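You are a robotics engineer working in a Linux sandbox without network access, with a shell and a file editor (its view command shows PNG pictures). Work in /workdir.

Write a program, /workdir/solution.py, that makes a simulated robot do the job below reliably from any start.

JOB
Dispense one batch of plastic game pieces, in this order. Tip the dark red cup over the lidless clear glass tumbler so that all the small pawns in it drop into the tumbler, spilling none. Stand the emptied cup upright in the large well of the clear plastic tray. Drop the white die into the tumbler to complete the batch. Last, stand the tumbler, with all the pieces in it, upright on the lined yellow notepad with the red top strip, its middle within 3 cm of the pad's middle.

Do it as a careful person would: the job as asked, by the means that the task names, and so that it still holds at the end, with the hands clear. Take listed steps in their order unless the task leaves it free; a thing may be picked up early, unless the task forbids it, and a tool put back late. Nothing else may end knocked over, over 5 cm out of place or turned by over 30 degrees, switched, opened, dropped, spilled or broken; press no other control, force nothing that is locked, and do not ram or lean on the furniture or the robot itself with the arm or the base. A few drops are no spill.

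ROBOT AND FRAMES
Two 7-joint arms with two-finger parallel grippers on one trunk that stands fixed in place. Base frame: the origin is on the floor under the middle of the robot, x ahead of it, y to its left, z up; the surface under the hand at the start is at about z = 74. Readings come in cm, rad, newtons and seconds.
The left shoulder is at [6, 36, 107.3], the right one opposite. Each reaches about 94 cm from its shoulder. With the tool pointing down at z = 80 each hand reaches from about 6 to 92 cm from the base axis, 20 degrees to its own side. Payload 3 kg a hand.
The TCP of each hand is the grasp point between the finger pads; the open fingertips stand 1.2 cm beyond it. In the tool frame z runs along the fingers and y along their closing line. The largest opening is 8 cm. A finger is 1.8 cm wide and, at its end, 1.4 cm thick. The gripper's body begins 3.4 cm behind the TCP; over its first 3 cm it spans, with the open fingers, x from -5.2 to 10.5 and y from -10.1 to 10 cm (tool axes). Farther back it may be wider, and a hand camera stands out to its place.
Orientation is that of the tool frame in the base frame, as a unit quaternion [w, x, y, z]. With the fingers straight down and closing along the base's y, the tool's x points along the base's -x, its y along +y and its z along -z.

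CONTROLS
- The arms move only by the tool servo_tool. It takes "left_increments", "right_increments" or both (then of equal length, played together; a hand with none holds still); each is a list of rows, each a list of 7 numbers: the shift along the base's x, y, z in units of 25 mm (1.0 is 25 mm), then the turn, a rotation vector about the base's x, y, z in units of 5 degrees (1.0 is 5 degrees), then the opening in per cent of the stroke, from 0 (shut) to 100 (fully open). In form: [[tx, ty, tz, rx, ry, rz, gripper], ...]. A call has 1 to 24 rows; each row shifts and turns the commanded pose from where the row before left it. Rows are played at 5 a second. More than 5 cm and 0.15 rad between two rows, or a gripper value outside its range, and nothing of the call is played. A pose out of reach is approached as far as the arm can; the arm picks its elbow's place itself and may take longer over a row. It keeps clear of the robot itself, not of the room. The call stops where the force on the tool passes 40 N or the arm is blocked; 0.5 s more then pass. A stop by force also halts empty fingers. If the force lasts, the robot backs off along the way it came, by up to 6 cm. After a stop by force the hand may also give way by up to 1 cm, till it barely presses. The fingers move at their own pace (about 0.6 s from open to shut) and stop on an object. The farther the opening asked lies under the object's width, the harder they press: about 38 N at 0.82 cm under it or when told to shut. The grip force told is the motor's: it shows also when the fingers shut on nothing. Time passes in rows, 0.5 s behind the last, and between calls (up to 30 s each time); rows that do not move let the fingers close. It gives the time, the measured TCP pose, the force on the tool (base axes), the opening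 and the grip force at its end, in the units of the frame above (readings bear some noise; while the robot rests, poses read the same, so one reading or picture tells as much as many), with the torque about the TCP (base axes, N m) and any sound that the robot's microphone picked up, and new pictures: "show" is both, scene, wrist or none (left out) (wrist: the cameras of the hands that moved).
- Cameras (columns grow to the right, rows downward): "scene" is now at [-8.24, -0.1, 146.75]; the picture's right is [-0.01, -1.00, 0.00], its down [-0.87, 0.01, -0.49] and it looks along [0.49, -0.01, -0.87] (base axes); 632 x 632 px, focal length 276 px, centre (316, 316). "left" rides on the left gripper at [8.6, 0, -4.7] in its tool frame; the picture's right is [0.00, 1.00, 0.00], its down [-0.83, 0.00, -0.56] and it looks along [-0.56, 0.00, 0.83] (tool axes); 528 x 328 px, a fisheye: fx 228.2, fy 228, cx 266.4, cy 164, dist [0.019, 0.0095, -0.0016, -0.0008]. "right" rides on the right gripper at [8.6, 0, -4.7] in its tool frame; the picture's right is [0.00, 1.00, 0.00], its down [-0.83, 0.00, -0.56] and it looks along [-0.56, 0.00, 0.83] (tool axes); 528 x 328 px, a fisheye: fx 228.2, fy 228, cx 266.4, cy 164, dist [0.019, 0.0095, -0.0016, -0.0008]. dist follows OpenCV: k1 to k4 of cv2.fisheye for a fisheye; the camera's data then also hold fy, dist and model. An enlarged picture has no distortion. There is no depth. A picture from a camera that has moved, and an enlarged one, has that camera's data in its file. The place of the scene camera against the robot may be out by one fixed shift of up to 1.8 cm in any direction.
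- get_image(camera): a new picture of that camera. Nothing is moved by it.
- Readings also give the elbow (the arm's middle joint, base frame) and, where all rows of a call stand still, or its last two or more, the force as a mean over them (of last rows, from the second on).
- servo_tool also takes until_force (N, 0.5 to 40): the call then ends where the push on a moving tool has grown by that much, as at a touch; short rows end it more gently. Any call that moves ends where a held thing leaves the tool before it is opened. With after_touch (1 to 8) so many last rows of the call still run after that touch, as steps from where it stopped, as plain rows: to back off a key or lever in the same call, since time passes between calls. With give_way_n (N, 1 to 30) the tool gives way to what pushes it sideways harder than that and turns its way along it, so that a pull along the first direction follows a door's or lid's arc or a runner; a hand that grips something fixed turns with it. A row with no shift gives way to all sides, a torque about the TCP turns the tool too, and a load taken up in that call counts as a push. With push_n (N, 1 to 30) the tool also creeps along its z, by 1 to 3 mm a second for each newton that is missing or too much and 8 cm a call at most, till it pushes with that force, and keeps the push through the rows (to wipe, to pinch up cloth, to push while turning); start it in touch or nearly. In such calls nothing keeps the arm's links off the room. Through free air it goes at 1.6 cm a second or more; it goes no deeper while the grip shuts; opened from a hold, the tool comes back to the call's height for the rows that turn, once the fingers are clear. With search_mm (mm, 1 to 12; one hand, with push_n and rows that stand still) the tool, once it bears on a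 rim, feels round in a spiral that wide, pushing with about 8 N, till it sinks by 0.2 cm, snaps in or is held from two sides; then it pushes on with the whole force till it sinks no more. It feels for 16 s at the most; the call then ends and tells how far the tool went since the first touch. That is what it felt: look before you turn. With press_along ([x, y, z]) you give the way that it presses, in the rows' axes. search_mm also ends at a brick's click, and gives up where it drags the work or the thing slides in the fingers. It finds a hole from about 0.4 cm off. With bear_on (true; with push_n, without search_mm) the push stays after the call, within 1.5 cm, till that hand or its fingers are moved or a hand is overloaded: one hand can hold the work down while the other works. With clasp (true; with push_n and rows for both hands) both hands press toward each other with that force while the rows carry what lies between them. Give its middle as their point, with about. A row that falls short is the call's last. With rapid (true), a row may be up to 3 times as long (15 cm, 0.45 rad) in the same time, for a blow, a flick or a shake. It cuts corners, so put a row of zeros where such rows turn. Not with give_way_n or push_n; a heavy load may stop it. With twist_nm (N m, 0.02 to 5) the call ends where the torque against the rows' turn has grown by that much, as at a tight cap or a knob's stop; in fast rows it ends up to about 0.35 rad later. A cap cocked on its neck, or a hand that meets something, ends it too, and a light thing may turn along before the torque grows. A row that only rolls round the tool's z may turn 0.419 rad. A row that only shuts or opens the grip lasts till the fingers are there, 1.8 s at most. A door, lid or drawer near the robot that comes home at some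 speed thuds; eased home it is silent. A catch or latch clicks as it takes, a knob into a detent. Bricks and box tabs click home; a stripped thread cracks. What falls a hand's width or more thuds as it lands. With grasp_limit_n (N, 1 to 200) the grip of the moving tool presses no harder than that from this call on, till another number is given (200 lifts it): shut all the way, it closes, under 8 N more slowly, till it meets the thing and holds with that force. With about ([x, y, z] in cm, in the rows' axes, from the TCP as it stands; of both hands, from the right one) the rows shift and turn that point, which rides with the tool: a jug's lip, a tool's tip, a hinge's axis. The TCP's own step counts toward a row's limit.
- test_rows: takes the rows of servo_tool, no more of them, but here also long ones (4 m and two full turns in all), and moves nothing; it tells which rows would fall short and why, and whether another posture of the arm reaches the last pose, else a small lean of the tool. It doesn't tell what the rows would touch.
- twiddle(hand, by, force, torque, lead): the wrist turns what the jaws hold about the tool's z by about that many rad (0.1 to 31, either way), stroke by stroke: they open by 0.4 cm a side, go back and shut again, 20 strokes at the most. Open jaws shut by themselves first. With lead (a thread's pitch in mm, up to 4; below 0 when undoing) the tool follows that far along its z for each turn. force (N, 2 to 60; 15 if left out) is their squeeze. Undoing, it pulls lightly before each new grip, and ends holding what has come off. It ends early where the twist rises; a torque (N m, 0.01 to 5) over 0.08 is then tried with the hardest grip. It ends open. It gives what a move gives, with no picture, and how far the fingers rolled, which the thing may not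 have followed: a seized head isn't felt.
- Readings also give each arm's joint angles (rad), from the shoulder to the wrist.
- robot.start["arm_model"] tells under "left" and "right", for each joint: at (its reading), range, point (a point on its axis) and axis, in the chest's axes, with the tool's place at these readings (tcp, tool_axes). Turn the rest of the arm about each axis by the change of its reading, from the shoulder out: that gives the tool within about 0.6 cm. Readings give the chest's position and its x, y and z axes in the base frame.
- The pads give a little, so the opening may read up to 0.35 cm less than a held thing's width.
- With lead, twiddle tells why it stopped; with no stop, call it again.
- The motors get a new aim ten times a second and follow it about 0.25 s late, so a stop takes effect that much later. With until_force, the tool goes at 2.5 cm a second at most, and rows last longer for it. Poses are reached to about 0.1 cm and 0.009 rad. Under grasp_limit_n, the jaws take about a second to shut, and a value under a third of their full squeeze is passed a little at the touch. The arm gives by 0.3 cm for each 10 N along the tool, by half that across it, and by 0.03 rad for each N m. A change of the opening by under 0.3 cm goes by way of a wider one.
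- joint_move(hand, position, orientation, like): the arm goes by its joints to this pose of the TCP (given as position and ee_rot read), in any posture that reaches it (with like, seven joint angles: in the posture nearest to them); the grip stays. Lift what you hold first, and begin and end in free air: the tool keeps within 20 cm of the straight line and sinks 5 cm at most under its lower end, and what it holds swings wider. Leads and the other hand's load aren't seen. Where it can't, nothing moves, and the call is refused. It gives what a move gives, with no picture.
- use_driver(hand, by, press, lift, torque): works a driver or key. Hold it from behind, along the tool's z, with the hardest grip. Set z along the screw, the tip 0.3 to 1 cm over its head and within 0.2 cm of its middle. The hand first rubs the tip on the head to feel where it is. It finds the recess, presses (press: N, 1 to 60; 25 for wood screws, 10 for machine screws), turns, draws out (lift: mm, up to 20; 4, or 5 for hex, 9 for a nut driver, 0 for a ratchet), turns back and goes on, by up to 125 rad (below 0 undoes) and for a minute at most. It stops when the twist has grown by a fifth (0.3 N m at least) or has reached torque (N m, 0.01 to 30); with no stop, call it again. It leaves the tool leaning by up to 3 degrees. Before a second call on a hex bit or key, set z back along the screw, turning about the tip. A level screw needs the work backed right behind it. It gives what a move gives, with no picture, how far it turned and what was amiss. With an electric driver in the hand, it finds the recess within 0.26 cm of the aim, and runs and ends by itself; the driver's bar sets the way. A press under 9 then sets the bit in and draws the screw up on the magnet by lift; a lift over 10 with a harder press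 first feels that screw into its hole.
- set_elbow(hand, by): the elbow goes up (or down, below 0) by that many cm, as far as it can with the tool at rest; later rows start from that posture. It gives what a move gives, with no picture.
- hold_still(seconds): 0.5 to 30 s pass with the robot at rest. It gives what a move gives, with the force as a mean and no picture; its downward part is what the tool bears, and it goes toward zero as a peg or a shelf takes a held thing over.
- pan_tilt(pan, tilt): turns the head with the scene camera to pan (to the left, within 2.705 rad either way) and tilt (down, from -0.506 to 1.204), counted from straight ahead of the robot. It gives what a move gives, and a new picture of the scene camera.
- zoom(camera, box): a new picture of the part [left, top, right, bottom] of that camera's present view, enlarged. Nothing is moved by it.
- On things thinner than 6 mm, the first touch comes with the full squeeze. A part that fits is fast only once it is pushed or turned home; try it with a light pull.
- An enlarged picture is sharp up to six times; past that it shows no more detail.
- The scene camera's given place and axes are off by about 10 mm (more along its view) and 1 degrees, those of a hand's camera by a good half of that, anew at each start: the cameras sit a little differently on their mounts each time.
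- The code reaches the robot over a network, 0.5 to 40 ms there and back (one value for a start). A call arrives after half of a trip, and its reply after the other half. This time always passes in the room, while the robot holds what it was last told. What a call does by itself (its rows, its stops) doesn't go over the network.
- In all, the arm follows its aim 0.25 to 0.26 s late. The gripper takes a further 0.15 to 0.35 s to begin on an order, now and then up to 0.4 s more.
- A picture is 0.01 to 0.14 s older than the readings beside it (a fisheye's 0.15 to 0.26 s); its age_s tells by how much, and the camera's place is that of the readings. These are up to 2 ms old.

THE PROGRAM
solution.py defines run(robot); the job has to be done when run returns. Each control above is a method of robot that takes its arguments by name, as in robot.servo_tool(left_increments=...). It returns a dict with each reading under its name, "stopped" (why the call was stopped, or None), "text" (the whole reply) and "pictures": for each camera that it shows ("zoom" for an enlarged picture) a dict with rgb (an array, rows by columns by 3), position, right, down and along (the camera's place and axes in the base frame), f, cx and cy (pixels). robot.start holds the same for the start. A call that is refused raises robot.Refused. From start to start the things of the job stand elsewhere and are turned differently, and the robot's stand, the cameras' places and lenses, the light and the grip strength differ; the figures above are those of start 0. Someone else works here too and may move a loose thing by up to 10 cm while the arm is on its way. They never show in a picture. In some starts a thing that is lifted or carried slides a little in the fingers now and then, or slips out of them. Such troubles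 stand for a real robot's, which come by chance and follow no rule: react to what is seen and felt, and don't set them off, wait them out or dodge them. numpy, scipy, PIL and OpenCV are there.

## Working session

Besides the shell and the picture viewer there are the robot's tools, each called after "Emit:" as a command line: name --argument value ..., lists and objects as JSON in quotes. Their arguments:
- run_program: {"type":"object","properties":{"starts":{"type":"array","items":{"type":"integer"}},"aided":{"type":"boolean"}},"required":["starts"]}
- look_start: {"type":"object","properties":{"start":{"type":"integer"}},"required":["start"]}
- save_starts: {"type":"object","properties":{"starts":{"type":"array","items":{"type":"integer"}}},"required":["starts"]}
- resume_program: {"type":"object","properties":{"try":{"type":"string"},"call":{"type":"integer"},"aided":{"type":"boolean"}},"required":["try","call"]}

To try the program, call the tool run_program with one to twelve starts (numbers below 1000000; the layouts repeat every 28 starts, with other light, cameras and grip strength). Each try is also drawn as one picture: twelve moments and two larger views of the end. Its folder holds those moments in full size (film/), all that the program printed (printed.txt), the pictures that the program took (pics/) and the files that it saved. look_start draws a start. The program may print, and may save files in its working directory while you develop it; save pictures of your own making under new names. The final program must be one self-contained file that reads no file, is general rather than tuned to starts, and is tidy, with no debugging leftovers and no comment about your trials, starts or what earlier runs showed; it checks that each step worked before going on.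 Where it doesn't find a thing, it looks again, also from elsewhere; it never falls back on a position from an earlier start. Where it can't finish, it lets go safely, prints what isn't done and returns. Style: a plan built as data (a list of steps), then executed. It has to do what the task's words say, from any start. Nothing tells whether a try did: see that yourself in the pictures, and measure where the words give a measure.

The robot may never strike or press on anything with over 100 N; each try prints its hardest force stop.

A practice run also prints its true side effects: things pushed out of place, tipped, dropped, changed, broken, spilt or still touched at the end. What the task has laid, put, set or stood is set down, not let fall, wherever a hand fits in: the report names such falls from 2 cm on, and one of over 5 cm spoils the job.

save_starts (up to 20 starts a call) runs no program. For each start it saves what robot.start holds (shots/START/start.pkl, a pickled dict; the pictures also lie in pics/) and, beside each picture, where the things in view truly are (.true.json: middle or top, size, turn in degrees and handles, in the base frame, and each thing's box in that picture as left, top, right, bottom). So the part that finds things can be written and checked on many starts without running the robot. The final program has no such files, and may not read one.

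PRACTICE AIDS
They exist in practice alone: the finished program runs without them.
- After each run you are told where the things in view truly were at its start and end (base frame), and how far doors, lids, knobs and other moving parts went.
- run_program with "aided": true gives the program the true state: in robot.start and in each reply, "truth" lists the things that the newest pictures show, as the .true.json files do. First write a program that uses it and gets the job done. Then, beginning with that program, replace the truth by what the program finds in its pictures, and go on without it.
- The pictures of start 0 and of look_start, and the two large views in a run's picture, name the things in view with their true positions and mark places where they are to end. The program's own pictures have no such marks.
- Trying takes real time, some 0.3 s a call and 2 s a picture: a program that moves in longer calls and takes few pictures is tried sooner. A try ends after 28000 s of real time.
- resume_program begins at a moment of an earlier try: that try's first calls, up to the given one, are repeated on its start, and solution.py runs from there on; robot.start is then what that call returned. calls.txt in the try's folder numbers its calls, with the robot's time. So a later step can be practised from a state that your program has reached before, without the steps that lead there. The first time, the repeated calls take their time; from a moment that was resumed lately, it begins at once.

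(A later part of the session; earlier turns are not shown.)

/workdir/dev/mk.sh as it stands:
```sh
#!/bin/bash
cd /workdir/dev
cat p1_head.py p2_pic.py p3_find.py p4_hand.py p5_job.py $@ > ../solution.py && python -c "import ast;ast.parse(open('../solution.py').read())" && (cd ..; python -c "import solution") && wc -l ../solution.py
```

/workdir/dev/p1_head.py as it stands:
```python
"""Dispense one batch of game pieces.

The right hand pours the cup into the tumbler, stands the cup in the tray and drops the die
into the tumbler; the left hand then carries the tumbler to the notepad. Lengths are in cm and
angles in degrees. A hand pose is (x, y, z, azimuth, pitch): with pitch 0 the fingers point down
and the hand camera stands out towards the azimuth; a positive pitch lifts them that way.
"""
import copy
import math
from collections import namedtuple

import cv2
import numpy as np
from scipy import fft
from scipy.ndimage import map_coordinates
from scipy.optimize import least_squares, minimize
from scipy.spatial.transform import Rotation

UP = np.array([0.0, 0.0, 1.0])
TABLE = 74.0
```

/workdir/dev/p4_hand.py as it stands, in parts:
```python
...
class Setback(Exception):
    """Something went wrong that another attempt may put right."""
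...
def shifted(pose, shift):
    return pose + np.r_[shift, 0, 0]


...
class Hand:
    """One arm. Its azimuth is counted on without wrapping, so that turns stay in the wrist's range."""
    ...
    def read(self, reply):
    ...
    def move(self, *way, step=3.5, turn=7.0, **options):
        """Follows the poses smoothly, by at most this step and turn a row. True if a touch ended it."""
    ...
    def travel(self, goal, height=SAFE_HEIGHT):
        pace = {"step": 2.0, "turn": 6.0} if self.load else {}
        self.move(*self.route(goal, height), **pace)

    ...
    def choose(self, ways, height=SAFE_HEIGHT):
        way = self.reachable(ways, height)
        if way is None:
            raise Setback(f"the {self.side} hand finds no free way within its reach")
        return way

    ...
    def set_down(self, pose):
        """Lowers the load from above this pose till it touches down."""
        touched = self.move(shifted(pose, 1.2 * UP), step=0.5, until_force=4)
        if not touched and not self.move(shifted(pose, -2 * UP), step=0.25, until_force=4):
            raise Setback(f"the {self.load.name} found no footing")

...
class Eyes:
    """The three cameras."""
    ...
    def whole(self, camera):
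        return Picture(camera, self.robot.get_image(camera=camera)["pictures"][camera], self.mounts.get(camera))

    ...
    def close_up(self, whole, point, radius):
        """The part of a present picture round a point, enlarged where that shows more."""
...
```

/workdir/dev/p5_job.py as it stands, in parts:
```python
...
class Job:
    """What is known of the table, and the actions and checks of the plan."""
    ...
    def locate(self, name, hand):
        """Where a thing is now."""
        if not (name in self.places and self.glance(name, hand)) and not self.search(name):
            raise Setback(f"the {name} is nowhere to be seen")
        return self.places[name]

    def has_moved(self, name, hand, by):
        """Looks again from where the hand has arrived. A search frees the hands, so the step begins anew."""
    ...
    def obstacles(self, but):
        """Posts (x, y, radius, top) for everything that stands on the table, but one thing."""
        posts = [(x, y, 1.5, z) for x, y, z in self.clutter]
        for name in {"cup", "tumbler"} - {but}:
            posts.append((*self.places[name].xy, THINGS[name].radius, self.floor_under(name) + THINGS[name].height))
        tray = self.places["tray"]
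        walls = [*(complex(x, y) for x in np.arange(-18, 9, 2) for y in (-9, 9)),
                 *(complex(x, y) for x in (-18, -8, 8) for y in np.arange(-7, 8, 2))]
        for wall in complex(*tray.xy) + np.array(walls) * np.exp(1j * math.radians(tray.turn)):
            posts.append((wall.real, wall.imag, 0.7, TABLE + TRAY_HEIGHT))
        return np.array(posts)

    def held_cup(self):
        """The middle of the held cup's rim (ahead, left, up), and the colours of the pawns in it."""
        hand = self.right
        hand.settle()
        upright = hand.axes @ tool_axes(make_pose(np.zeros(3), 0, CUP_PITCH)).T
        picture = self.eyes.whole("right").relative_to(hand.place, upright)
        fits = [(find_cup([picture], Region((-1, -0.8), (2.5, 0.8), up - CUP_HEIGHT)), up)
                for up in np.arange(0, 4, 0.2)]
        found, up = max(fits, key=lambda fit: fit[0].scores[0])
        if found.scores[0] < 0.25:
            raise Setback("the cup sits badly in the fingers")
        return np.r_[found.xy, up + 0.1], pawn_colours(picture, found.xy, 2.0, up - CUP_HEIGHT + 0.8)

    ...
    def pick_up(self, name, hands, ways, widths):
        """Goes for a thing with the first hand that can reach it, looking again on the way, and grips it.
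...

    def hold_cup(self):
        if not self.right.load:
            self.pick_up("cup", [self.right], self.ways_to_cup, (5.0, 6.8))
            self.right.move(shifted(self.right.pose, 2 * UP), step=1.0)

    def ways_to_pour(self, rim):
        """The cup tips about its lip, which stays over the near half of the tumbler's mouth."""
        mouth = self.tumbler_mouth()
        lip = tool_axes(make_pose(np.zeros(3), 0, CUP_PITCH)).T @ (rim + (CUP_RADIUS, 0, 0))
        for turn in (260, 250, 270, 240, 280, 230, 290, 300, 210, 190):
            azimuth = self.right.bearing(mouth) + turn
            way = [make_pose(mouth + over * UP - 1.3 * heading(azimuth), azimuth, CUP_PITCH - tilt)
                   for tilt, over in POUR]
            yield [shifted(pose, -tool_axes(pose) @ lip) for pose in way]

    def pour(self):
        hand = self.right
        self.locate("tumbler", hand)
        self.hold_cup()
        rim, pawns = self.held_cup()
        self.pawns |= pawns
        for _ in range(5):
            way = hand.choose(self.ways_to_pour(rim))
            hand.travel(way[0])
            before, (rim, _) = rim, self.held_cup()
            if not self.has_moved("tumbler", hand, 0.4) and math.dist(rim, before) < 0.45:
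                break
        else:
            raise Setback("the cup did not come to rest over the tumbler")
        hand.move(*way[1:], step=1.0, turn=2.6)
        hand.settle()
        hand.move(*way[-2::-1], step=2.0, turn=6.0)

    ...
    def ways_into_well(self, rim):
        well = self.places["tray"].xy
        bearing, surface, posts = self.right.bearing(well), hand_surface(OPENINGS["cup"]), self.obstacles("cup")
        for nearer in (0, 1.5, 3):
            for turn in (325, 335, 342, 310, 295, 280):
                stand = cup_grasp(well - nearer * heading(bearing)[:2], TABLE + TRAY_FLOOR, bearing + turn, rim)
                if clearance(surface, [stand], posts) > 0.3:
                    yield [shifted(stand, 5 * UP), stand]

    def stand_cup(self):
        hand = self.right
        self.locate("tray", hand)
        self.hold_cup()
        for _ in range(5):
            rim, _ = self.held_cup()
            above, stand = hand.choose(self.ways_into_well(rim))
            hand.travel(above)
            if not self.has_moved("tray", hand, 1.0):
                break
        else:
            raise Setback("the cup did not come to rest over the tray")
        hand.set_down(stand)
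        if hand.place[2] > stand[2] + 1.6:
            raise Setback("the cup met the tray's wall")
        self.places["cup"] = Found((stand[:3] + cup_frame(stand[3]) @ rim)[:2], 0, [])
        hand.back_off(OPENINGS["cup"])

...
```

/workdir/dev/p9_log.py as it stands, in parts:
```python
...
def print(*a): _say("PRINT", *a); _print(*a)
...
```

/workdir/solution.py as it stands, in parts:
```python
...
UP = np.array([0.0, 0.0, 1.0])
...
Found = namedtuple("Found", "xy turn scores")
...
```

Emit:
run_program --starts '[136,110,111,112,113,114,115,116,117,119]'

```text
start 136: the program ran to its end; ended at 264 s after 184 calls; force stops 0; side effects: none; picture: runs/012_start136/film.png
truly, at the start (base frame, cm): dice cup middle [37.0, -12.0, 77.8], turned -90.0 degrees; tumbler middle [31.3, 2.9, 78.6], turned -32.0 degrees; green pawn middle [35.9, -11.7, 74.9], turned -18.0 degrees; yellow pawn middle [37.1, -11.0, 74.9], turned -95.0 degrees; red pawn middle [38.1, -11.8, 74.9], turned 1.0 degrees; large tray well top [69.0, 1.9, 74.3], turned -85.0 degrees; die middle [35.2, -20.5, 74.6], turned -70.0 degrees; notepad middle [28.5, 31.0, 74.4], turned 9.0 degrees; game box lid middle [64.9, -23.4, 77.7], turned to -0.0 degrees (shut 0.0, open 150.0); game box middle [65.5, -23.5, 75.8], turned -97.0 degrees
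truly, at the end (base frame, cm): dice cup middle [66.5, 0.5, 78.2], turned 135.0 degrees; tumbler middle [28.1, 31.3, 79.4], turned -37.0 degrees; green pawn middle [30.6, 31.5, 76.5], turned 17.0 degrees; yellow pawn middle [29.1, 32.4, 76.5], turned -41.0 degrees; red pawn middle [27.2, 32.0, 76.5], turned 12.0 degrees; large tray well top [69.0, 1.9, 74.3], turned -85.0 degrees; die middle [27.8, 29.3, 76.6], turned -19.0 degrees; notepad middle [28.5, 31.0, 74.4], turned 9.0 degrees; sponge middle [57.0, 50.0, 75.6]; game box lid middle [64.9, -23.4, 77.7], turned to -0.0 degrees (shut 0.0, open 150.0); jar lid middle [81.0, 23.0, 84.4], turned -90.0 degrees
truly, parts that move: game box lid turns from 0 (shut) to 150 (open) degrees: -0 at the start, -0 to -0 on the way, -0 at the end; dial turns from 0 (shut) to 355 (open) degrees: 0 at the start, 0 to 0 on the way, 0 at the end
The batch is dispensed.

start 110: the program ran to its end; ended at 258 s after 176 calls; force stops 0; side effects: none; picture: runs/012_start110/film.png
truly, at the start (base frame, cm): dice cup middle [47.0, -17.0, 77.8], turned -90.0 degrees; tumbler middle [38.2, -2.4, 78.6], turned -86.0 degrees; yellow pawn middle [47.1, -16.0, 74.9], turned -95.0 degrees; red pawn middle [48.1, -16.8, 74.9], turned 1.0 degrees; large tray well top [79.0, -3.1, 74.3], turned -85.0 degrees; die middle [43.1, -49.5, 74.6], turned 95.0 degrees; notepad middle [48.8, 22.5, 74.4], turned -28.0 degrees
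truly, at the end (base frame, cm): dice cup middle [79.2, -2.9, 78.2], turned 142.0 degrees; tumbler middle [49.1, 22.9, 79.4], turned -86.0 degrees; green pawn middle [49.8, 21.7, 76.5], turned 26.0 degrees; yellow pawn middle [48.2, 20.6, 76.5], turned 168.0 degrees; red pawn middle [49.8, 23.5, 76.5], turned -115.0 degrees; large tray well top [79.0, -3.1, 74.3], turned -85.0 degrees; die middle [47.4, 22.5, 76.6], turned 124.0 degrees; notepad middle [48.8, 22.5, 74.4], turned -28.0 degrees; sponge middle [67.0, 45.0, 75.6]
truly, parts that move: game box lid turns from 0 (shut) to 150 (open) degrees: -0 at the start, -0 to -0 on the way, -0 at the end; dial turns from 0 (shut) to 355 (open) degrees: 0 at the start, 0 to 0 on the way, 0 at the end
The batch is dispensed.

start 111: the program ran to its end; ended at 247 s after 173 calls; force stops 0; side effects: none; picture: runs/012_start111/film.png
truly, at the start (base frame, cm): dice cup middle [37.0, -7.0, 77.8], turned -90.0 degrees; tumbler middle [40.8, 8.5, 78.6], turned -163.0 degrees; green pawn middle [35.9, -6.7, 74.9], turned -18.0 degrees; yellow pawn middle [37.1, -6.0, 74.9], turned -95.0 degrees; large tray well top [69.0, 6.9, 74.3], turned -85.0 degrees; die middle [39.7, -0.8, 74.6], turned -105.0 degrees; notepad middle [32.0, 28.8, 74.4], turned 17.0 degrees; game box lid middle [64.9, -18.4, 77.7], turned to -0.0 degrees (shut 0.0, open 150.0); game box middle [65.5, -18.5, 75.8], turned -97.0 degrees; dial middle [88.0, -11.0, 78.8], turned to 0.0 degrees (shut 0.0, open 355.0); clear game tray middle [64.0, 6.5, 75.3], turned -85.0 degrees
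truly, at the end (base frame, cm): dice cup middle [69.1, 7.1, 78.2], turned 127.0 degrees; tumbler middle [32.0, 29.3, 79.4], turned -163.0 degrees; green pawn middle [30.7, 28.7, 76.5], turned 146.0 degrees; yellow pawn middle [30.8, 27.6, 76.5], turned -20.0 degrees; red pawn middle [30.7, 29.9, 76.5], turned -144.0 degrees; large tray well top [69.0, 6.9, 74.3], turned -85.0 degrees; die middle [34.0, 28.8, 76.6], turned -151.0 degrees; notepad middle [32.0, 28.8, 74.4], turned 17.0 degrees; sponge middle [57.0, 55.0, 75.6]; jar lid middle [81.0, 28.0, 84.4], turned -90.0 degrees
truly, parts that move: game box lid turns from 0 (shut) to 150 (open) degrees: -0 at the start, -0 to -0 on the way, -0 at the end; dial turns from 0 (shut) to 355 (open) degrees: 0 at the start, 0 to 0 on the way, 0 at the end
The batch is dispensed.

start 112: the program ran to its end; ended at 260 s after 179 calls; force stops 0; side effects: none; picture: runs/012_start112/film.png
truly, at the start (base frame, cm): dice cup middle [42.0, -17.0, 77.8], turned -90.0 degrees; tumbler middle [33.8, 0.5, 78.6], turned 138.0 degrees; green pawn middle [40.9, -16.7, 74.9], turned -18.0 degrees; yellow pawn middle [42.1, -16.0, 74.9], turned -95.0 degrees; red pawn middle [43.1, -16.8, 74.9], turned 1.0 degrees; large tray well top [74.0, -3.1, 74.3], turned -85.0 degrees; die middle [41.7, -48.1, 74.6], turned -2.0 degrees; notepad middle [45.5, 37.5, 74.4], turned 9.0 degrees; jar lid middle [86.0, 18.0, 84.4], turned -90.0 degrees
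truly, at the end (base frame, cm): dice cup middle [73.9, -2.9, 78.2], turned 133.0 degrees; tumbler middle [45.5, 37.8, 79.4], turned 138.0 degrees; green pawn middle [45.1, 40.1, 76.5], turned -33.0 degrees; yellow pawn middle [44.5, 35.6, 76.5], turned -36.0 degrees; red pawn middle [44.3, 38.1, 76.5], turned -63.0 degrees; large tray well top [74.0, -3.1, 74.3], turned -85.0 degrees; die middle [45.6, 36.9, 76.6], turned 72.0 degrees; notepad middle [45.5, 37.5, 74.4], turned 9.0 degrees; sponge middle [62.0, 45.0, 75.6]; game box lid middle [69.9, -28.4, 77.7], turned to -0.0 degrees (shut 0.0, open 150.0)
truly, parts that move: game box lid turns from 0 (shut) to 150 (open) degrees: -0 at the start, -0 to -0 on the way, -0 at the end; dial turns from 0 (shut) to 355 (open) degrees: 0 at the start, 0 to 0 on the way, 0 at the end
The batch is dispensed.

start 113: the program ran to its end; ended at 250 s after 174 calls; force stops 0; side effects: none; picture: runs/012_start113/film.png
truly, at the start (base frame, cm): dice cup middle [42.0, -17.0, 77.8], turned -90.0 degrees; tumbler middle [45.3, 5.7, 78.6], turned 163.0 degrees; green pawn middle [40.9, -16.7, 74.9], turned -18.0 degrees; yellow pawn middle [42.1, -16.0, 74.9], turned -95.0 degrees; red pawn middle [43.1, -16.8, 74.9], turned 1.0 degrees; large tray well top [74.0, -3.1, 74.3], turned -85.0 degrees; die middle [39.2, -43.0, 74.6], turned -1.0 degrees; notepad middle [42.9, 23.2, 74.4], turned 157.0 degrees; game box lid middle [69.9, -28.4, 77.7], turned to -0.0 degrees (shut 0.0, open 150.0)
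truly, at the end (base frame, cm): dice cup middle [74.0, -2.8, 78.2], turned 135.0 degrees; tumbler middle [43.2, 23.5, 79.4], turned 163.0 degrees; green pawn middle [41.0, 23.4, 76.5], turned 179.0 degrees; yellow pawn middle [41.9, 22.1, 76.5], turned -164.0 degrees; red pawn middle [44.0, 21.9, 76.5], turned -23.0 degrees; large tray well top [74.0, -3.1, 74.3], turned -85.0 degrees; die middle [42.6, 23.9, 76.6], turned 132.0 degrees; notepad middle [42.9, 23.2, 74.4], turned 157.0 degrees; sponge middle [62.0, 45.0, 75.6]; game box lid middle [69.9, -28.4, 77.7], turned to -0.0 degrees (shut 0.0, open 150.0)
truly, parts that move: game box lid turns from 0 (shut) to 150 (open) degrees: -0 at the start, -0 to -0 on the way, -0 at the end; dial turns from 0 (shut) to 355 (open) degrees: 0 at the start, 0 to 0 on the way, 0 at the end
The batch is dispensed.

start 114: the program ran to its end; ended at 247 s after 178 calls; force stops 0; side effects: none; picture: runs/012_start114/film.png
truly, at the start (base frame, cm): dice cup middle [52.0, -22.0, 77.8], turned -90.0 degrees; tumbler middle [48.2, -5.0, 78.6], turned 24.0 degrees; red pawn middle [53.1, -21.8, 74.9], turned 1.0 degrees; large tray well top [84.0, -8.1, 74.3], turned -85.0 degrees; die middle [60.3, -39.4, 74.6], turned -42.0 degrees; notepad middle [42.5, 32.7, 74.4], turned -2.0 degrees
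truly, at the end (base frame, cm): dice cup middle [83.9, -8.0, 78.2], turned 138.0 degrees; tumbler middle [42.6, 33.2, 79.4], turned 22.0 degrees; green pawn middle [44.0, 35.1, 76.5], turned 56.0 degrees; yellow pawn middle [41.8, 31.3, 76.5], turned 52.0 degrees; red pawn middle [40.4, 32.3, 76.5], turned 178.0 degrees; large tray well top [84.0, -8.1, 74.3], turned -85.0 degrees; die middle [44.5, 33.5, 76.6], turned -145.0 degrees; notepad middle [42.5, 32.7, 74.4], turned -2.0 degrees; sponge middle [72.0, 40.0, 75.6]
truly, parts that move: game box lid turns from 0 (shut) to 150 (open) degrees: -0 at the start, -0 to -0 on the way, -0 at the end; dial turns from 0 (shut) to 355 (open) degrees: 0 at the start, 0 to 0 on the way, 0 at the end
The batch is dispensed.

start 115: the program ran to its end; ended at 250 s after 178 calls; force stops 0; side effects: none; picture: runs/012_start115/film.png
truly, at the start (base frame, cm): dice cup middle [47.0, -17.0, 77.8], turned -90.0 degrees; tumbler middle [43.9, -2.0, 78.6], turned 166.0 degrees; yellow pawn middle [47.1, -16.0, 74.9], turned -95.0 degrees; red pawn middle [48.1, -16.8, 74.9], turned 1.0 degrees; large tray well top [79.0, -3.1, 74.3], turned -85.0 degrees; die middle [43.8, -39.7, 74.6], turned -133.0 degrees; notepad middle [50.4, 35.2, 74.4], turned 24.0 degrees
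truly, at the end (base frame, cm): dice cup middle [79.0, -2.9, 78.2], turned 134.0 degrees; tumbler middle [50.5, 35.8, 79.4], turned 167.0 degrees; green pawn middle [48.7, 35.1, 76.5], turned 176.0 degrees; yellow pawn middle [49.7, 35.7, 76.5], turned -177.0 degrees; red pawn middle [50.8, 34.1, 76.5], turned 128.0 degrees; large tray well top [79.0, -3.1, 74.3], turned -85.0 degrees; die middle [51.6, 37.1, 76.6], turned 139.0 degrees; notepad middle [50.4, 35.2, 74.4], turned 24.0 degrees; sponge middle [67.0, 45.0, 75.6]
truly, parts that move: game box lid turns from 0 (shut) to 150 (open) degrees: -0 at the start, -0 to -0 on the way, -0 at the end; dial turns from 0 (shut) to 355 (open) degrees: 0 at the start, 0 to 0 on the way, 0 at the end
The batch is dispensed.

start 116: the program ran to its end; ended at 254 s after 177 calls; force stops 0; side effects: none; picture: runs/012_start116/film.png
truly, at the start (base frame, cm): dice cup middle [47.0, -17.0, 77.8], turned -90.0 degrees; tumbler middle [48.8, 2.4, 78.6], turned 60.0 degrees; green pawn middle [45.9, -16.7, 74.9], turned -18.0 degrees; yellow pawn middle [47.1, -16.0, 74.9], turned -95.0 degrees; red pawn middle [48.1, -16.8, 74.9], turned 1.0 degrees; large tray well top [79.0, -3.1, 74.3], turned -85.0 degrees; die middle [46.6, -35.8, 74.6], turned 140.0 degrees; notepad middle [44.5, 24.4, 74.4], turned 58.0 degrees
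truly, at the end (base frame, cm): dice cup middle [79.2, -2.8, 78.2], turned 134.0 degrees; tumbler middle [44.8, 24.7, 79.4], turned 61.0 degrees; green pawn middle [45.6, 23.8, 76.5], turned -106.0 degrees; yellow pawn middle [42.8, 24.3, 76.5], turned -17.0 degrees; red pawn middle [44.6, 25.5, 76.5], turned 72.0 degrees; large tray well top [79.0, -3.1, 74.3], turned -85.0 degrees; die middle [44.5, 22.6, 76.6], turned -111.0 degrees; notepad middle [44.5, 24.4, 74.4], turned 58.0 degrees; sponge middle [67.0, 45.0, 75.6]
truly, parts that move: game box lid turns from 0 (shut) to 150 (open) degrees: -0 at the start, -0 to -0 on the way, -0 at the end; dial turns from 0 (shut) to 355 (open) degrees: 0 at the start, 0 to 0 on the way, 0 at the end
The batch is dispensed.

start 117: the program ran to its end; ended at 250 s after 180 calls; force stops 0; side effects: none; picture: runs/012_start117/film.png
truly, at the start (base frame, cm): dice cup middle [42.0, -12.0, 77.8], turned -90.0 degrees; tumbler middle [40.5, 13.1, 78.6], turned -39.0 degrees; green pawn middle [40.9, -11.7, 74.9], turned -18.0 degrees; yellow pawn middle [42.1, -11.0, 74.9], turned -95.0 degrees; red pawn middle [43.1, -11.8, 74.9], turned 1.0 degrees; large tray well top [74.0, 1.9, 74.3], turned -85.0 degrees; die middle [32.1, -37.7, 74.6], turned -178.0 degrees; notepad middle [47.5, 37.9, 74.4], turned 31.0 degrees; jar lid middle [86.0, 23.0, 84.4], turned -90.0 degrees; token jar middle [86.0, 23.0, 79.4], turned -90.0 degrees; sponge middle [62.0, 50.0, 75.6]; game box lid middle [69.9, -23.4, 77.7], turned to -0.0 degrees (shut 0.0, open 150.0)
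truly, at the end (base frame, cm): dice cup middle [73.9, 2.0, 78.2], turned 130.0 degrees; tumbler middle [47.4, 38.3, 79.4], turned -39.0 degrees; green pawn middle [46.8, 38.5, 76.9], turned -121.0 degrees; yellow pawn middle [46.4, 40.5, 76.5], turned -70.0 degrees; red pawn middle [46.0, 39.4, 76.5], turned -86.0 degrees; large tray well top [74.0, 1.9, 74.3], turned -85.0 degrees; die middle [49.4, 39.3, 76.6], turned -147.0 degrees; notepad middle [47.5, 37.9, 74.4], turned 31.0 degrees; sponge middle [62.0, 50.0, 75.6]
truly, parts that move: game box lid turns from 0 (shut) to 150 (open) degrees: -0 at the start, -0 to -0 on the way, -0 at the end; dial turns from 0 (shut) to 355 (open) degrees: 0 at the start, 0 to 0 on the way, 0 at the end
The batch is dispensed.

start 119: the program ran to its end; ended at 252 s after 175 calls; force stops 0; side effects: none; picture: runs/012_start119/film.png
truly, at the start (base frame, cm): dice cup middle [47.0, -12.0, 77.8], turned -90.0 degrees; tumbler middle [39.6, 12.0, 78.6], turned -152.0 degrees; green pawn middle [45.9, -11.7, 74.9], turned -18.0 degrees; yellow pawn middle [47.1, -11.0, 74.9], turned -95.0 degrees; red pawn middle [48.1, -11.8, 74.9], turned 1.0 degrees; large tray well top [79.0, 1.9, 74.3], turned -85.0 degrees; die middle [39.0, -40.8, 74.6], turned -40.0 degrees; notepad middle [54.2, 29.5, 74.4], turned -177.0 degrees
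truly, at the end (base frame, cm): dice cup middle [79.2, 2.0, 78.2], turned 132.0 degrees; tumbler middle [54.3, 29.7, 79.4], turned -151.0 degrees; green pawn middle [52.9, 27.7, 76.5], turned -120.0 degrees; yellow pawn middle [55.4, 30.4, 76.5], turned 18.0 degrees; red pawn middle [52.8, 30.6, 76.5], turned -22.0 degrees; large tray well top [79.0, 1.9, 74.3], turned -85.0 degrees; die middle [54.3, 29.7, 76.6], turned 64.0 degrees; notepad middle [54.2, 29.5, 74.4], turned -177.0 degrees; sponge middle [67.0, 50.0, 75.6]
truly, parts that move: game box lid turns from 0 (shut) to 150 (open) degrees: -0 at the start, -0 to -0 on the way, -0 at the end; dial turns from 0 (shut) to 355 (open) degrees: 0 at the start, 0 to 0 on the way, 0 at the end
The batch is dispensed.
```

```bash
cd /workdir/dev; python sm.py 012; cat ../runs/012_start136/out.txt | cut -c1-170 | sed -n 1,80p
```

```text
012_start110 rim 1.7 2.3 down 79.83 81.91 face 0.83 miss die/r tum/r nr 0 search 1
012_start111 rim 1.3 1.5 down 80.4 82.06 face 0.93 miss nr 0 search 1
012_start112 rim 1.7 1.7 down 80.24 82.02 face 0.92 miss die/r tum/r nr 0 search 1
012_start113 rim 1.5 1.9 down 80.02 81.97 face 0.83 miss tum/r nr 0 search 1
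012_start114 rim 1.5 1.9 down 80.02 81.95 face 0.94 miss nr 0 search 1
012_start115 rim 1.3 1.7 down 80.49 81.91 face 0.92 miss nr 0 search 1
012_start116 rim 1.7 1.7 down 80.02 82.1 face 0.76 miss tum/l nr 0 search 1
012_start117 rim 1.5 1.5 down 80.42 82.21 face 0.92 miss tum/r nr 0 search 1
012_start119 rim 1.5 1.7 down 80.3 82.05 face 0.82 miss tum/r nr 0 search 1
012_start136 rim 1.7 3.7 down 79.39 81.97 face 0.74 0.82 miss nr 0 search 1
   4.8 travel ->  [ 55. -44. 116. 265. -20.] 8.01
   9.3 travel ->  [ 55.  42. 116.  95. -20.] 8.01
  14.2 travel ->  [ 58.  12. 102. 180.   0.] 8.01
  18.6 travel ->  [ 55.   5. 100. 100.   0.] 8.01
  23.8 travel ->  [ 55.   8.  98. 200.  40.] 8.01
  29.4 travel ->  [ 55.  42. 116.  95. -20.] 8.01
  33.1 travel ->  [ 58. -25. 102. 180.   0.] 8.01
  38.1 travel ->  [ 58. -25. 100. 280.   0.] 8.01
  41.6 travel ->  [ 62. -12.  98. 290.  45.] 8.01
  49.3 travel ->  [ 48. -22.  98. 140.  45.] 8.01
  55.5 travel ->  [ 55. -44. 116. 265. -20.] 8.01
  55.5 find tray scene 5 zoom [69.08  1.99] 5 [0.67 0.51 0.61] 
  55.5 find notepad scene 5 zoom [28.58 31.07] 100 [0.68 0.98 0.76] 
  55.5 find tumbler scene 5 zoom [31.38  2.93] 0 [0.5  0.5  0.49] 
  55.5 find cup scene 5 zoom [ 36.98 -11.96] 0 [0.55 0.99] 
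  72.4 find tumbler right 1 zoom [31.31  3.  ] 0 [0.4  0.31 0.38] 
  73.6 find cup right 1 zoom [ 37.02 -11.98] 0 [0.55 0.87] 
  75.3 set_opening 8.0 ->  [ 55. -44. 116. 265. -20.] 8.01
  82.3 travel ->  [ 40.46 -15.1   85.9  137.76  65.  ] 8.01
  83.3 find tumbler right 1 zoom [31.25  3.01] 0 [0.45 0.44 0.42] 
  84.5 find cup right 1 fish [ 36.99 -11.98] 0 [0.49 0.87] 
  89.2 find cup right 1 fish [ 36.98 -11.93] 0 [0.49 0.94] 
  93.7 set_opening 0.0 ->  [ 37.5  -12.41  79.9  137.76  65.  ] 6.11
  95.2 set_opening 0.0 ->  [ 37.5  -12.41  79.9  137.76  65.  ] 6.07
  95.2 take cup 5.0 6.8 ->  [ 37.5  -12.41  79.9  137.76  65.  ] 6.07
  97.8 held_cup -> (array([ 0.8 , -0.01,  1.7 ]), {'red', 'green', 'yellow'})
 108.0 travel ->  [ 27.94   6.11  89.11 317.09   0.  ] 5.74
 109.1 held_cup -> (array([ 0.85, -0.05,  3.3 ]), set())
 110.4 find tumbler right 1 fish [31.16  2.98] 0 [0.43 0.58 0.45] 
 112.4 travel ->  [ 26.79   7.1   88.48 317.16   0.  ] 5.74
 113.4 held_cup -> (array([ 0.85, -0.04,  3.3 ]), set())
 114.8 find tumbler right 1 fish [31.19  2.96] 0 [0.36 0.68 0.44] 
 118.3     heard: thud
 126.8 tumbler_holds_pawns -> True
 130.7 travel ->  [ 50.14   2.48  92.   331.08  65.  ] 5.71
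 131.7 held_cup -> (array([ 0.91, -0.03,  3.7 ]), set())
 133.1 find tray right 1 fish [74.06  2.31] 5 [0.34 0.15 0.18] 
 133.1 find tray scene 1 zoom [70.5   4.71] 11 [0.37 0.04 0.1 ] 
 133.1 find tray left 1 zoom [68.87  3.25] 4 [0.33 0.41 0.27] 
 134.7 held_cup -> (array([ 0.91, -0.03,  3.7 ]), set())
 138.7 travel ->  [ 65.6    0.38  83.2  366.06  65.  ] 5.71
 139.7 find tray right 1 fish [77.75  2.74] 5 [0.31 0.03 0.1 ] 
 139.7 find tray scene 1 zoom [69.12  1.97] 5 [0.45 0.15 0.27] 
 143.8    STOP stopped in row 3 (right hand): the force on the tool changed by as much as was asked; the commanded  ([65.62, 0.39, 79.39], 5.71, [0.1, -0.2, 1.6])
 143.8 set_down ->  [ 65.62   0.39  79.39 366.38  64.92] 5.71
 145.7 set_opening 8.0 ->  [ 65.62   0.39  79.39 366.38  64.92] 8.01
 148.7 find cup right 1 fish [66.47  0.48] 0 [0.51 0.74] 
 153.9 travel ->  [ 55. -44. 116. 265. -20.] 8.01
 156.0 find tray right 1 zoom [69.11  2.27] 5 [0.38 0.43 0.37] 
 156.0 find die scene 5 zoom [ 35.22 -20.51] 20 [0.93] 
 156.0 search die -> True
 169.3 find tumbler right 1 zoom [31.24  3.11] 0 [0.39 0.48 0.27] 
 170.5 find die right 1 zoom [ 35.19 -20.44] 20 [0.91] 
 174.2 set_opening 4.0 ->  [ 55. -44. 116. 265. -20.] 3.99
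 178.8 travel ->  [ 35.19 -20.44  82.5  200.     0.  ] 3.99
 179.8 find tumbler right 1 zoom [31.36  3.22] 0 [0.12 0.38 0.09] 
 181.0 find die right 1 zoom [ 35.21 -20.49] 20 [0.96] 
 190.5 set_opening 0.0 ->  [ 35.19 -20.44  75.5  200.     0.  ] 1.28
 192.0 set_opening 0.0 ->  [ 35.19 -20.44  75.5  200.     0.  ] 1.21
 192.0 take die 0.8 2.0 ->  [ 35.19 -20.44  75.5  200.     0.  ] 1.21
 197.9 travel 87.2 ->  [ 31.24   3.11  87.2  247.16   0.  ] 1.21
 199.0 find tumbler right 1 fish [31.28  2.93] 0 [0.4  0.27 0.08] 
 203.7 set_opening 2.2 ->  [ 31.24   3.11  82.2  247.16   0.  ] 2.22
 207.1 face right [30.99  0.9 ] [0.74]
 207.1 face scene [31.11  0.9 ] [0.82]
 213.8 travel ->  [ 55. -44. 116. 265. -20.] 2.22
 215.9 find notepad left 1 zoom [28.49 31.11] 99 [0.63 0.97 0.82] 
 217.1 find tumbler left 1 zoom [31.26  2.86] 0 [0.51 0.43 0.24] 
 219.2 set_opening 3.6 ->  [ 55. -44. 116. 265. -20.] 3.61
 224.0 travel ->  [ 27.89   4.38  87.8  245.74   0.  ] 3.61
 225.1 find tumbler right 1 fish [31.3   2.94] 0 [0.54 0.3  0.17] 
 229.8 find tumbler right 1 fish [31.57  2.97] 0 [0.12 0.23 0.04] 
 235.1 set_opening 0.0 ->  [ 27.89   4.38  80.8  245.74   0.  ] 0.43
 236.6 set_opening 0.0 ->  [ 27.89   4.38  80.8  245.74   0.  ] 0.38
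 236.6 take tumbler 0.15 1.5 ->  [ 27.89   4.38  80.8  245.74   0.  ] 0.38
 243.5 find notepad right 1 fish [28.43 31.02] 100 [0.47 0.75 0.32] 
 246.9    STOP stopped in row 6 (right hand): the force on the tool changed by as much as was asked; the commanded  ([25.15, 32.64, 81.97], 0.34, [-0.4, 0.2, -1.4])
 246.9 set_down ->  [ 25.15  32.64  81.97 245.76   0.16] 0.34
 248.8 set_opening 3.0 ->  [ 25.15  32.64  81.97 245.76   0.16] 3.03
 253.3 find tumbler right 1 fish [28.1  31.31] 0 [0.46 0.49 0.01] 
```

View /workdir/runs/012_start136/film.png

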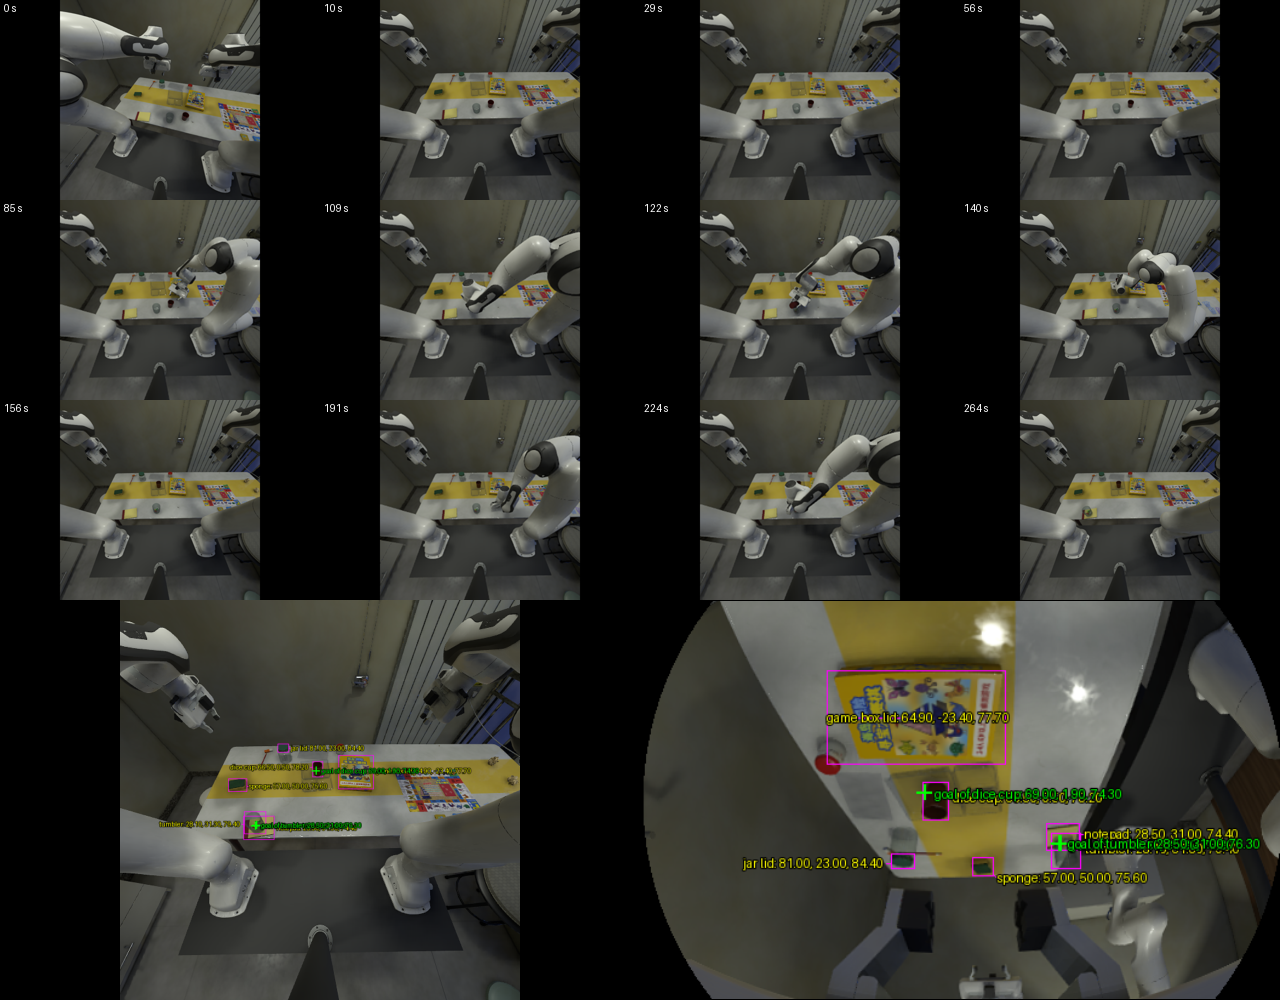

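```bash
cd /workdir/runs/012_start136; grep -n "" calls.txt | sed -n 70,112p | cut -c1-150; ls pics | wc -l; ls pics | tr '\n' ' ' | sed 's/[0-9a-z_]*.json //g'
```

```text
70:70 114.8 s hold_still
71:71 114.8 s get_image
72:72 118.3 s servo_tool
73:73 121.6 s servo_tool
74:74 122.7 s hold_still
75:75 125.8 s servo_tool
76:76 126.8 s hold_still
77:77 126.9 s get_image
78:78 126.9 s zoom
79:79 127.0 s test_rows
80:80 130.7 s servo_tool
81:81 131.7 s hold_still
82:82 131.8 s get_image
83:83 133.1 s hold_still
84:84 133.2 s get_image
85:85 133.3 s get_image
86:86 133.4 s zoom
87:87 133.5 s get_image
88:88 133.6 s zoom
89:89 134.7 s hold_still
90:90 134.7 s get_image
91:91 135.1 s test_rows
92:92 138.7 s servo_tool
93:93 139.7 s hold_still
94:94 139.7 s get_image
95:95 139.8 s get_image
96:96 139.9 s zoom
97:97 142.6 s servo_tool
98:98 143.8 s servo_tool
99:99 145.7 s servo_tool
100:100 147.7 s servo_tool
101:101 148.7 s hold_still
102:102 148.7 s get_image
103:103 153.9 s servo_tool
104:104 155.0 s hold_still
105:105 156.0 s hold_still
106:106 156.1 s get_image
107:107 156.1 s zoom
108:108 156.2 s get_image
109:109 156.3 s zoom
110:110 156.3 s zoom
111:111 156.4 s zoom
112:112 156.4 s zoom
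152
000_left.png 000_right.png 000_scene.png 001_scene.png 007_scene.png 008_zoom.png 009_zoom.png 010_zoom.png 011_zoom.png 012_zoom.png 015_left.png 019_left.png 023_left.png 028_right.png 032_right.png 035_right.png 040_right.png 045_right.png 046_zoom.png 048_right.png 049_zoom.png 056_right.png 057_zoom.png 060_right.png 063_right.png 069_right.png 076_right.png 078_right.png 082_right.png 085_right.png 092_right.png 093_zoom.png 098_right.png 100_right.png 101_scene.png 102_zoom.png 103_left.png 104_zoom.png 106_right.png 110_right.png 111_scene.png 112_zoom.png 119_right.png 124_right.png 125_zoom.png 126_scene.png 127_zoom.png 128_zoom.png 129_zoom.png 130_zoom.png 131_zoom.png 134_right.png 135_zoom.png 137_right.png 138_zoom.png 145_right.png 146_zoom.png 148_right.png 149_zoom.png 158_right.png 164_right.png 165_zoom.png 166_scene.png 167_zoom.png 171_left.png 172_zoom.png 174_left.png 175_zoom.png 181_right.png 184_right.png 192_right.png 200_right.png 202_right.png 203_zoom.png 208_right.png 209_zoom.png 
```

```bash
cd /workdir/dev; cat > x2.py <<'EOF'


def run(robot):
    np.set_printoptions(precision=2, suppress=True, linewidth=200)
    out = open("out.txt", "w")
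    for cam in ("right", "left", "scene"):
        r = robot.get_image(camera=cam)
        print(r["right_position"], r["right_force"], file=out)
        for t in r.get("truth", []):
            if "cup" in t["name"] or "tray" in t["name"]: print(cam, t, file=out)
    e = Eyes(robot)
    e.close_up(e.whole("left"), np.array([66., 0, 78]), 12)
    e.close_up(e.whole("scene"), np.array([66., 0, 78]), 12)
    out.close()
EOF
./mk.sh x2.py; python - <<'EOF'
import cv2, numpy as np
d='/workdir/runs/012_start136/pics/'
ims=[cv2.imread(d+n+'_right.png') for n in ('069','076','106','110')]
cv2.imwrite('/tmp/m.png', np.vstack([np.hstack(ims[:2]),np.hstack(ims[2:])]))
EOF
```

```text
1148 ../solution.py
```

Emit:
resume_program --try "012_start136" --call 98 --aided true

```text
start 136: the program crashed; ended at 144 s after 1 calls; force stops 0; side effects: game tray is still touched; dice cup is still touched; picture: runs/013_start136/film.png
truly, at the start (base frame, cm): dice cup middle [37.0, -12.0, 77.8], turned -90.0 degrees; tumbler middle [31.3, 2.9, 78.6], turned -32.0 degrees; green pawn middle [35.9, -11.7, 74.9], turned -18.0 degrees; yellow pawn middle [37.1, -11.0, 74.9], turned -95.0 degrees; red pawn middle [38.1, -11.8, 74.9], turned 1.0 degrees; large tray well top [69.0, 1.9, 74.3], turned -85.0 degrees; die middle [35.2, -20.5, 74.6], turned -70.0 degrees; notepad middle [28.5, 31.0, 74.4], turned 9.0 degrees; game box lid middle [64.9, -23.4, 77.7], turned to -0.0 degrees (shut 0.0, open 150.0); game box middle [65.5, -23.5, 75.8], turned -97.0 degrees
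truly, at the end (base frame, cm): dice cup middle [66.5, 0.5, 79.3], turned 135.0 degrees; tumbler middle [31.3, 2.9, 78.6], turned -32.0 degrees; large tray well top [69.0, 1.9, 74.3], turned -85.0 degrees; die middle [35.2, -20.5, 74.6], turned -70.0 degrees; notepad middle [28.5, 31.0, 74.4], turned 9.0 degrees; clear game tray middle [64.0, 1.5, 75.3], turned -85.0 degrees; clear torn wrapper middle [87.5, 3.5, 74.2], its own corners [[82.9, 15.3, 74.4], [79.4, -6.3, 74.0], [92.1, -8.3, 74.4], [95.6, 13.2, 74.0]], 100% lying open; game box lid middle [64.9, -23.4, 77.7], turned to -0.0 degrees (shut 0.0, open 150.0); game box middle [65.5, -23.5, 75.8], turned -97.0 degrees; token jar middle [81.0, 23.0, 79.4], turned -90.0 degrees; dial middle [88.0, -16.0, 78.8], turned to 0.0 degrees (shut 0.0, open 355.0); jar lid middle [81.0, 23.0, 84.4], turned -90.0 degrees; kitchen timer middle [88.0, -16.0, 75.7], turned -82.0 degrees; sponge middle [57.0, 50.0, 75.6]; pencil middle [80.0, 39.0, 74.4], turned -6.0 degrees; eraser middle [91.0, 37.0, 74.6], turned -70.0 degrees
truly, parts that move: game box lid turns from 0 (shut) to 150 (open) degrees: -0 at the start, -0 to -0 on the way, -0 at the end; dial turns from 0 (shut) to 355 (open) degrees: 0 at the start, 0 to 0 on the way, 0 at the end
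Traceback (most recent call last):
  File "solution.py", line 1142, in run
    print(r["right_position"], r["right_force"], file=out)
          ~^^^^^^^^^^^^^^^^^^
KeyError: 'right_position'
```

View /tmp/m.png

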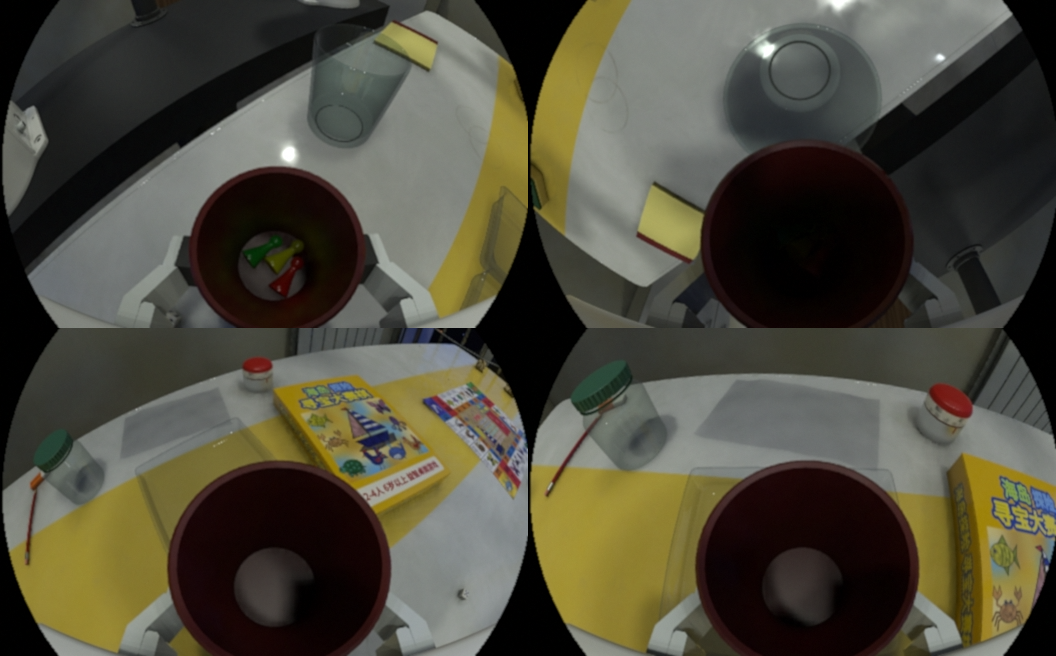

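```bash
cd /workdir/dev; python - <<'EOF'
import re
s=open('p5_job.py').read()
s=s.replace("""        walls = [*(complex(x, y) for x in np.arange(-18, 9, 2) for y in (-9, 9)),
                 *(complex(x, y) for x in (-18, -8, 8) for y in np.arange(-7, 8, 2))]
""","""        walls = [*(complex(x, y) for x in range(-18, 9) for y in (-9, 0, 9) if y or x < -8),
                 *(complex(x, y) for x in (-18, -8, 8) for y in range(-8, 9))]
""")
s=s.replace("""                for up in np.arange(0, 4, 0.2)]""","""                for up in np.arange(0, 5.5, 0.2)]""")
s=s.replace("""    def ways_to_pour(self, rim):""","""    def bring_cup(self, target, leeway, ways):
        \"\"\"Carries the cup to where a way begins, anew if it slides or the target moves. Returns way and rim.\"\"\"
        hand = self.right
        self.locate(target, hand)
        if not hand.load:
            self.pick_up("cup", [hand], self.ways_to_cup, (5.0, 6.8))
            hand.move(shifted(hand.pose, 2 * UP), step=1.0)
        rim, pawns = self.held_cup()
        self.pawns |= pawns
        for _ in range(5):
            way = hand.choose(ways(rim))
            hand.travel(way[0])
            before, (rim, _) = rim, self.held_cup()
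            if not self.has_moved(target, hand, leeway) and math.dist(rim, before) < 0.45:
                return way, rim
        raise Setback(f"the cup did not come to rest over the {target}")

    def ways_to_pour(self, rim):""")
a=s.index("    def hold_cup(self):"); b=s.index("    def bring_cup(")
s=s[:a]+s[b:]
a=s.index("        self.locate(\"tumbler\", hand)\n        self.hold_cup()"); b=s.index("        hand.move(*way[1:], step=1.0, turn=2.6)")
s=s[:a]+"        way, _ = self.bring_cup(\"tumbler\", 0.4, self.ways_to_pour)\n"+s[b:]
a=s.index("        self.locate(\"tray\", hand)\n        self.hold_cup()"); b=s.index("        hand.set_down(stand)\n        if hand.place[2] > stand[2] + 1.6")
s=s[:a]+"        (_, stand), rim = self.bring_cup(\"tray\", 1.0, self.ways_into_well)\n"+s[b:]
s=s.replace("""        if hand.place[2] > stand[2] + 1.6:
            raise Setback("the cup met the tray's wall")""","""        if hand.place[2] > stand[2] + 0.9:
            raise Setback("the cup or the hand met the tray's wall")""")
s=s.replace("for nearer in (0, 1.5, 3):","for nearer in (0, 1.5, -1.5, 3, -3):")
open('p5_job.py','w').write(s)
s=open('p4_hand.py').read()
s=s.replace("shifted(pose, -2 * UP), step=0.25","shifted(pose, -3.5 * UP), step=0.25")
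open('p4_hand.py','w').write(s)
EOF
./mk.sh; cd ..; python - <<'EOF'
import solution as S, numpy as np
class H:
    side='right'
    bearing=S.Hand.bearing
j=S.Job.__new__(S.Job); j.right=H(); j.clutter=np.zeros((0,3))
for well in [(69,1.9),(84,-8),(79,2)]:
    j.places={'tray':S.Found(np.array(well,float),5,[]),'tumbler':S.Found(np.array([35.,5]),0,[]),'cup':S.Found(np.array([40.,-10]),0,[]),'notepad':S.Found(np.array([40.,30]),0,[])}
    for up in (1.6,2.0,2.3,2.6,3,3.5,4,4.5):
        ws=list(j.ways_into_well(np.array([0.8,0,up])))
        print(well,up,len(ws),ws[0][1].round(1) if ws else None)
EOF
```

```text
1126 ../solution.py
(69, 1.9) 1.6 30 [ 68.2   2.   80.3 356.   65. ]
(69, 1.9) 2.0 30 [ 68.2   2.   79.9 356.   65. ]
(69, 1.9) 2.3 15 [ 68.2   1.8  79.6 366.   65. ]
(69, 1.9) 2.6 15 [ 68.2   1.8  79.3 366.   65. ]
(69, 1.9) 3 10 [ 68.5   2.5  78.9 311.   65. ]
(69, 1.9) 3.5 4 [ 70.8   3.5  78.4 356.   65. ]
(69, 1.9) 4 0 None
(69, 1.9) 4.5 0 None
(84, -8) 1.6 30 [ 83.2  -7.8  80.3 344.7  65. ]
(84, -8) 2.0 30 [ 83.2  -7.8  79.9 344.7  65. ]
(84, -8) 2.3 17 [ 83.2  -8.   79.6 361.7  65. ]
(84, -8) 2.6 17 [ 83.2  -8.   79.3 361.7  65. ]
(84, -8) 3 9 [ 83.4  -7.4  78.9 314.7  65. ]
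(84, -8) 3.5 3 [ 86.1  -6.8  78.4 344.7  65. ]
(84, -8) 4 0 None
(84, -8) 4.5 0 None
(79, 2) 1.6 30 [ 78.2   2.1  80.3 352.5  65. ]
(79, 2) 2.0 30 [ 78.2   2.1  79.9 352.5  65. ]
(79, 2) 2.3 15 [ 78.2   2.   79.6 362.5  65. ]
(79, 2) 2.6 15 [ 78.2   2.   79.3 362.5  65. ]
(79, 2) 3 9 [ 79.5   2.8  78.9 352.5  65. ]
(79, 2) 3.5 4 [ 80.9   3.5  78.4 352.5  65. ]
(79, 2) 4 0 None
(79, 2) 4.5 0 None
```

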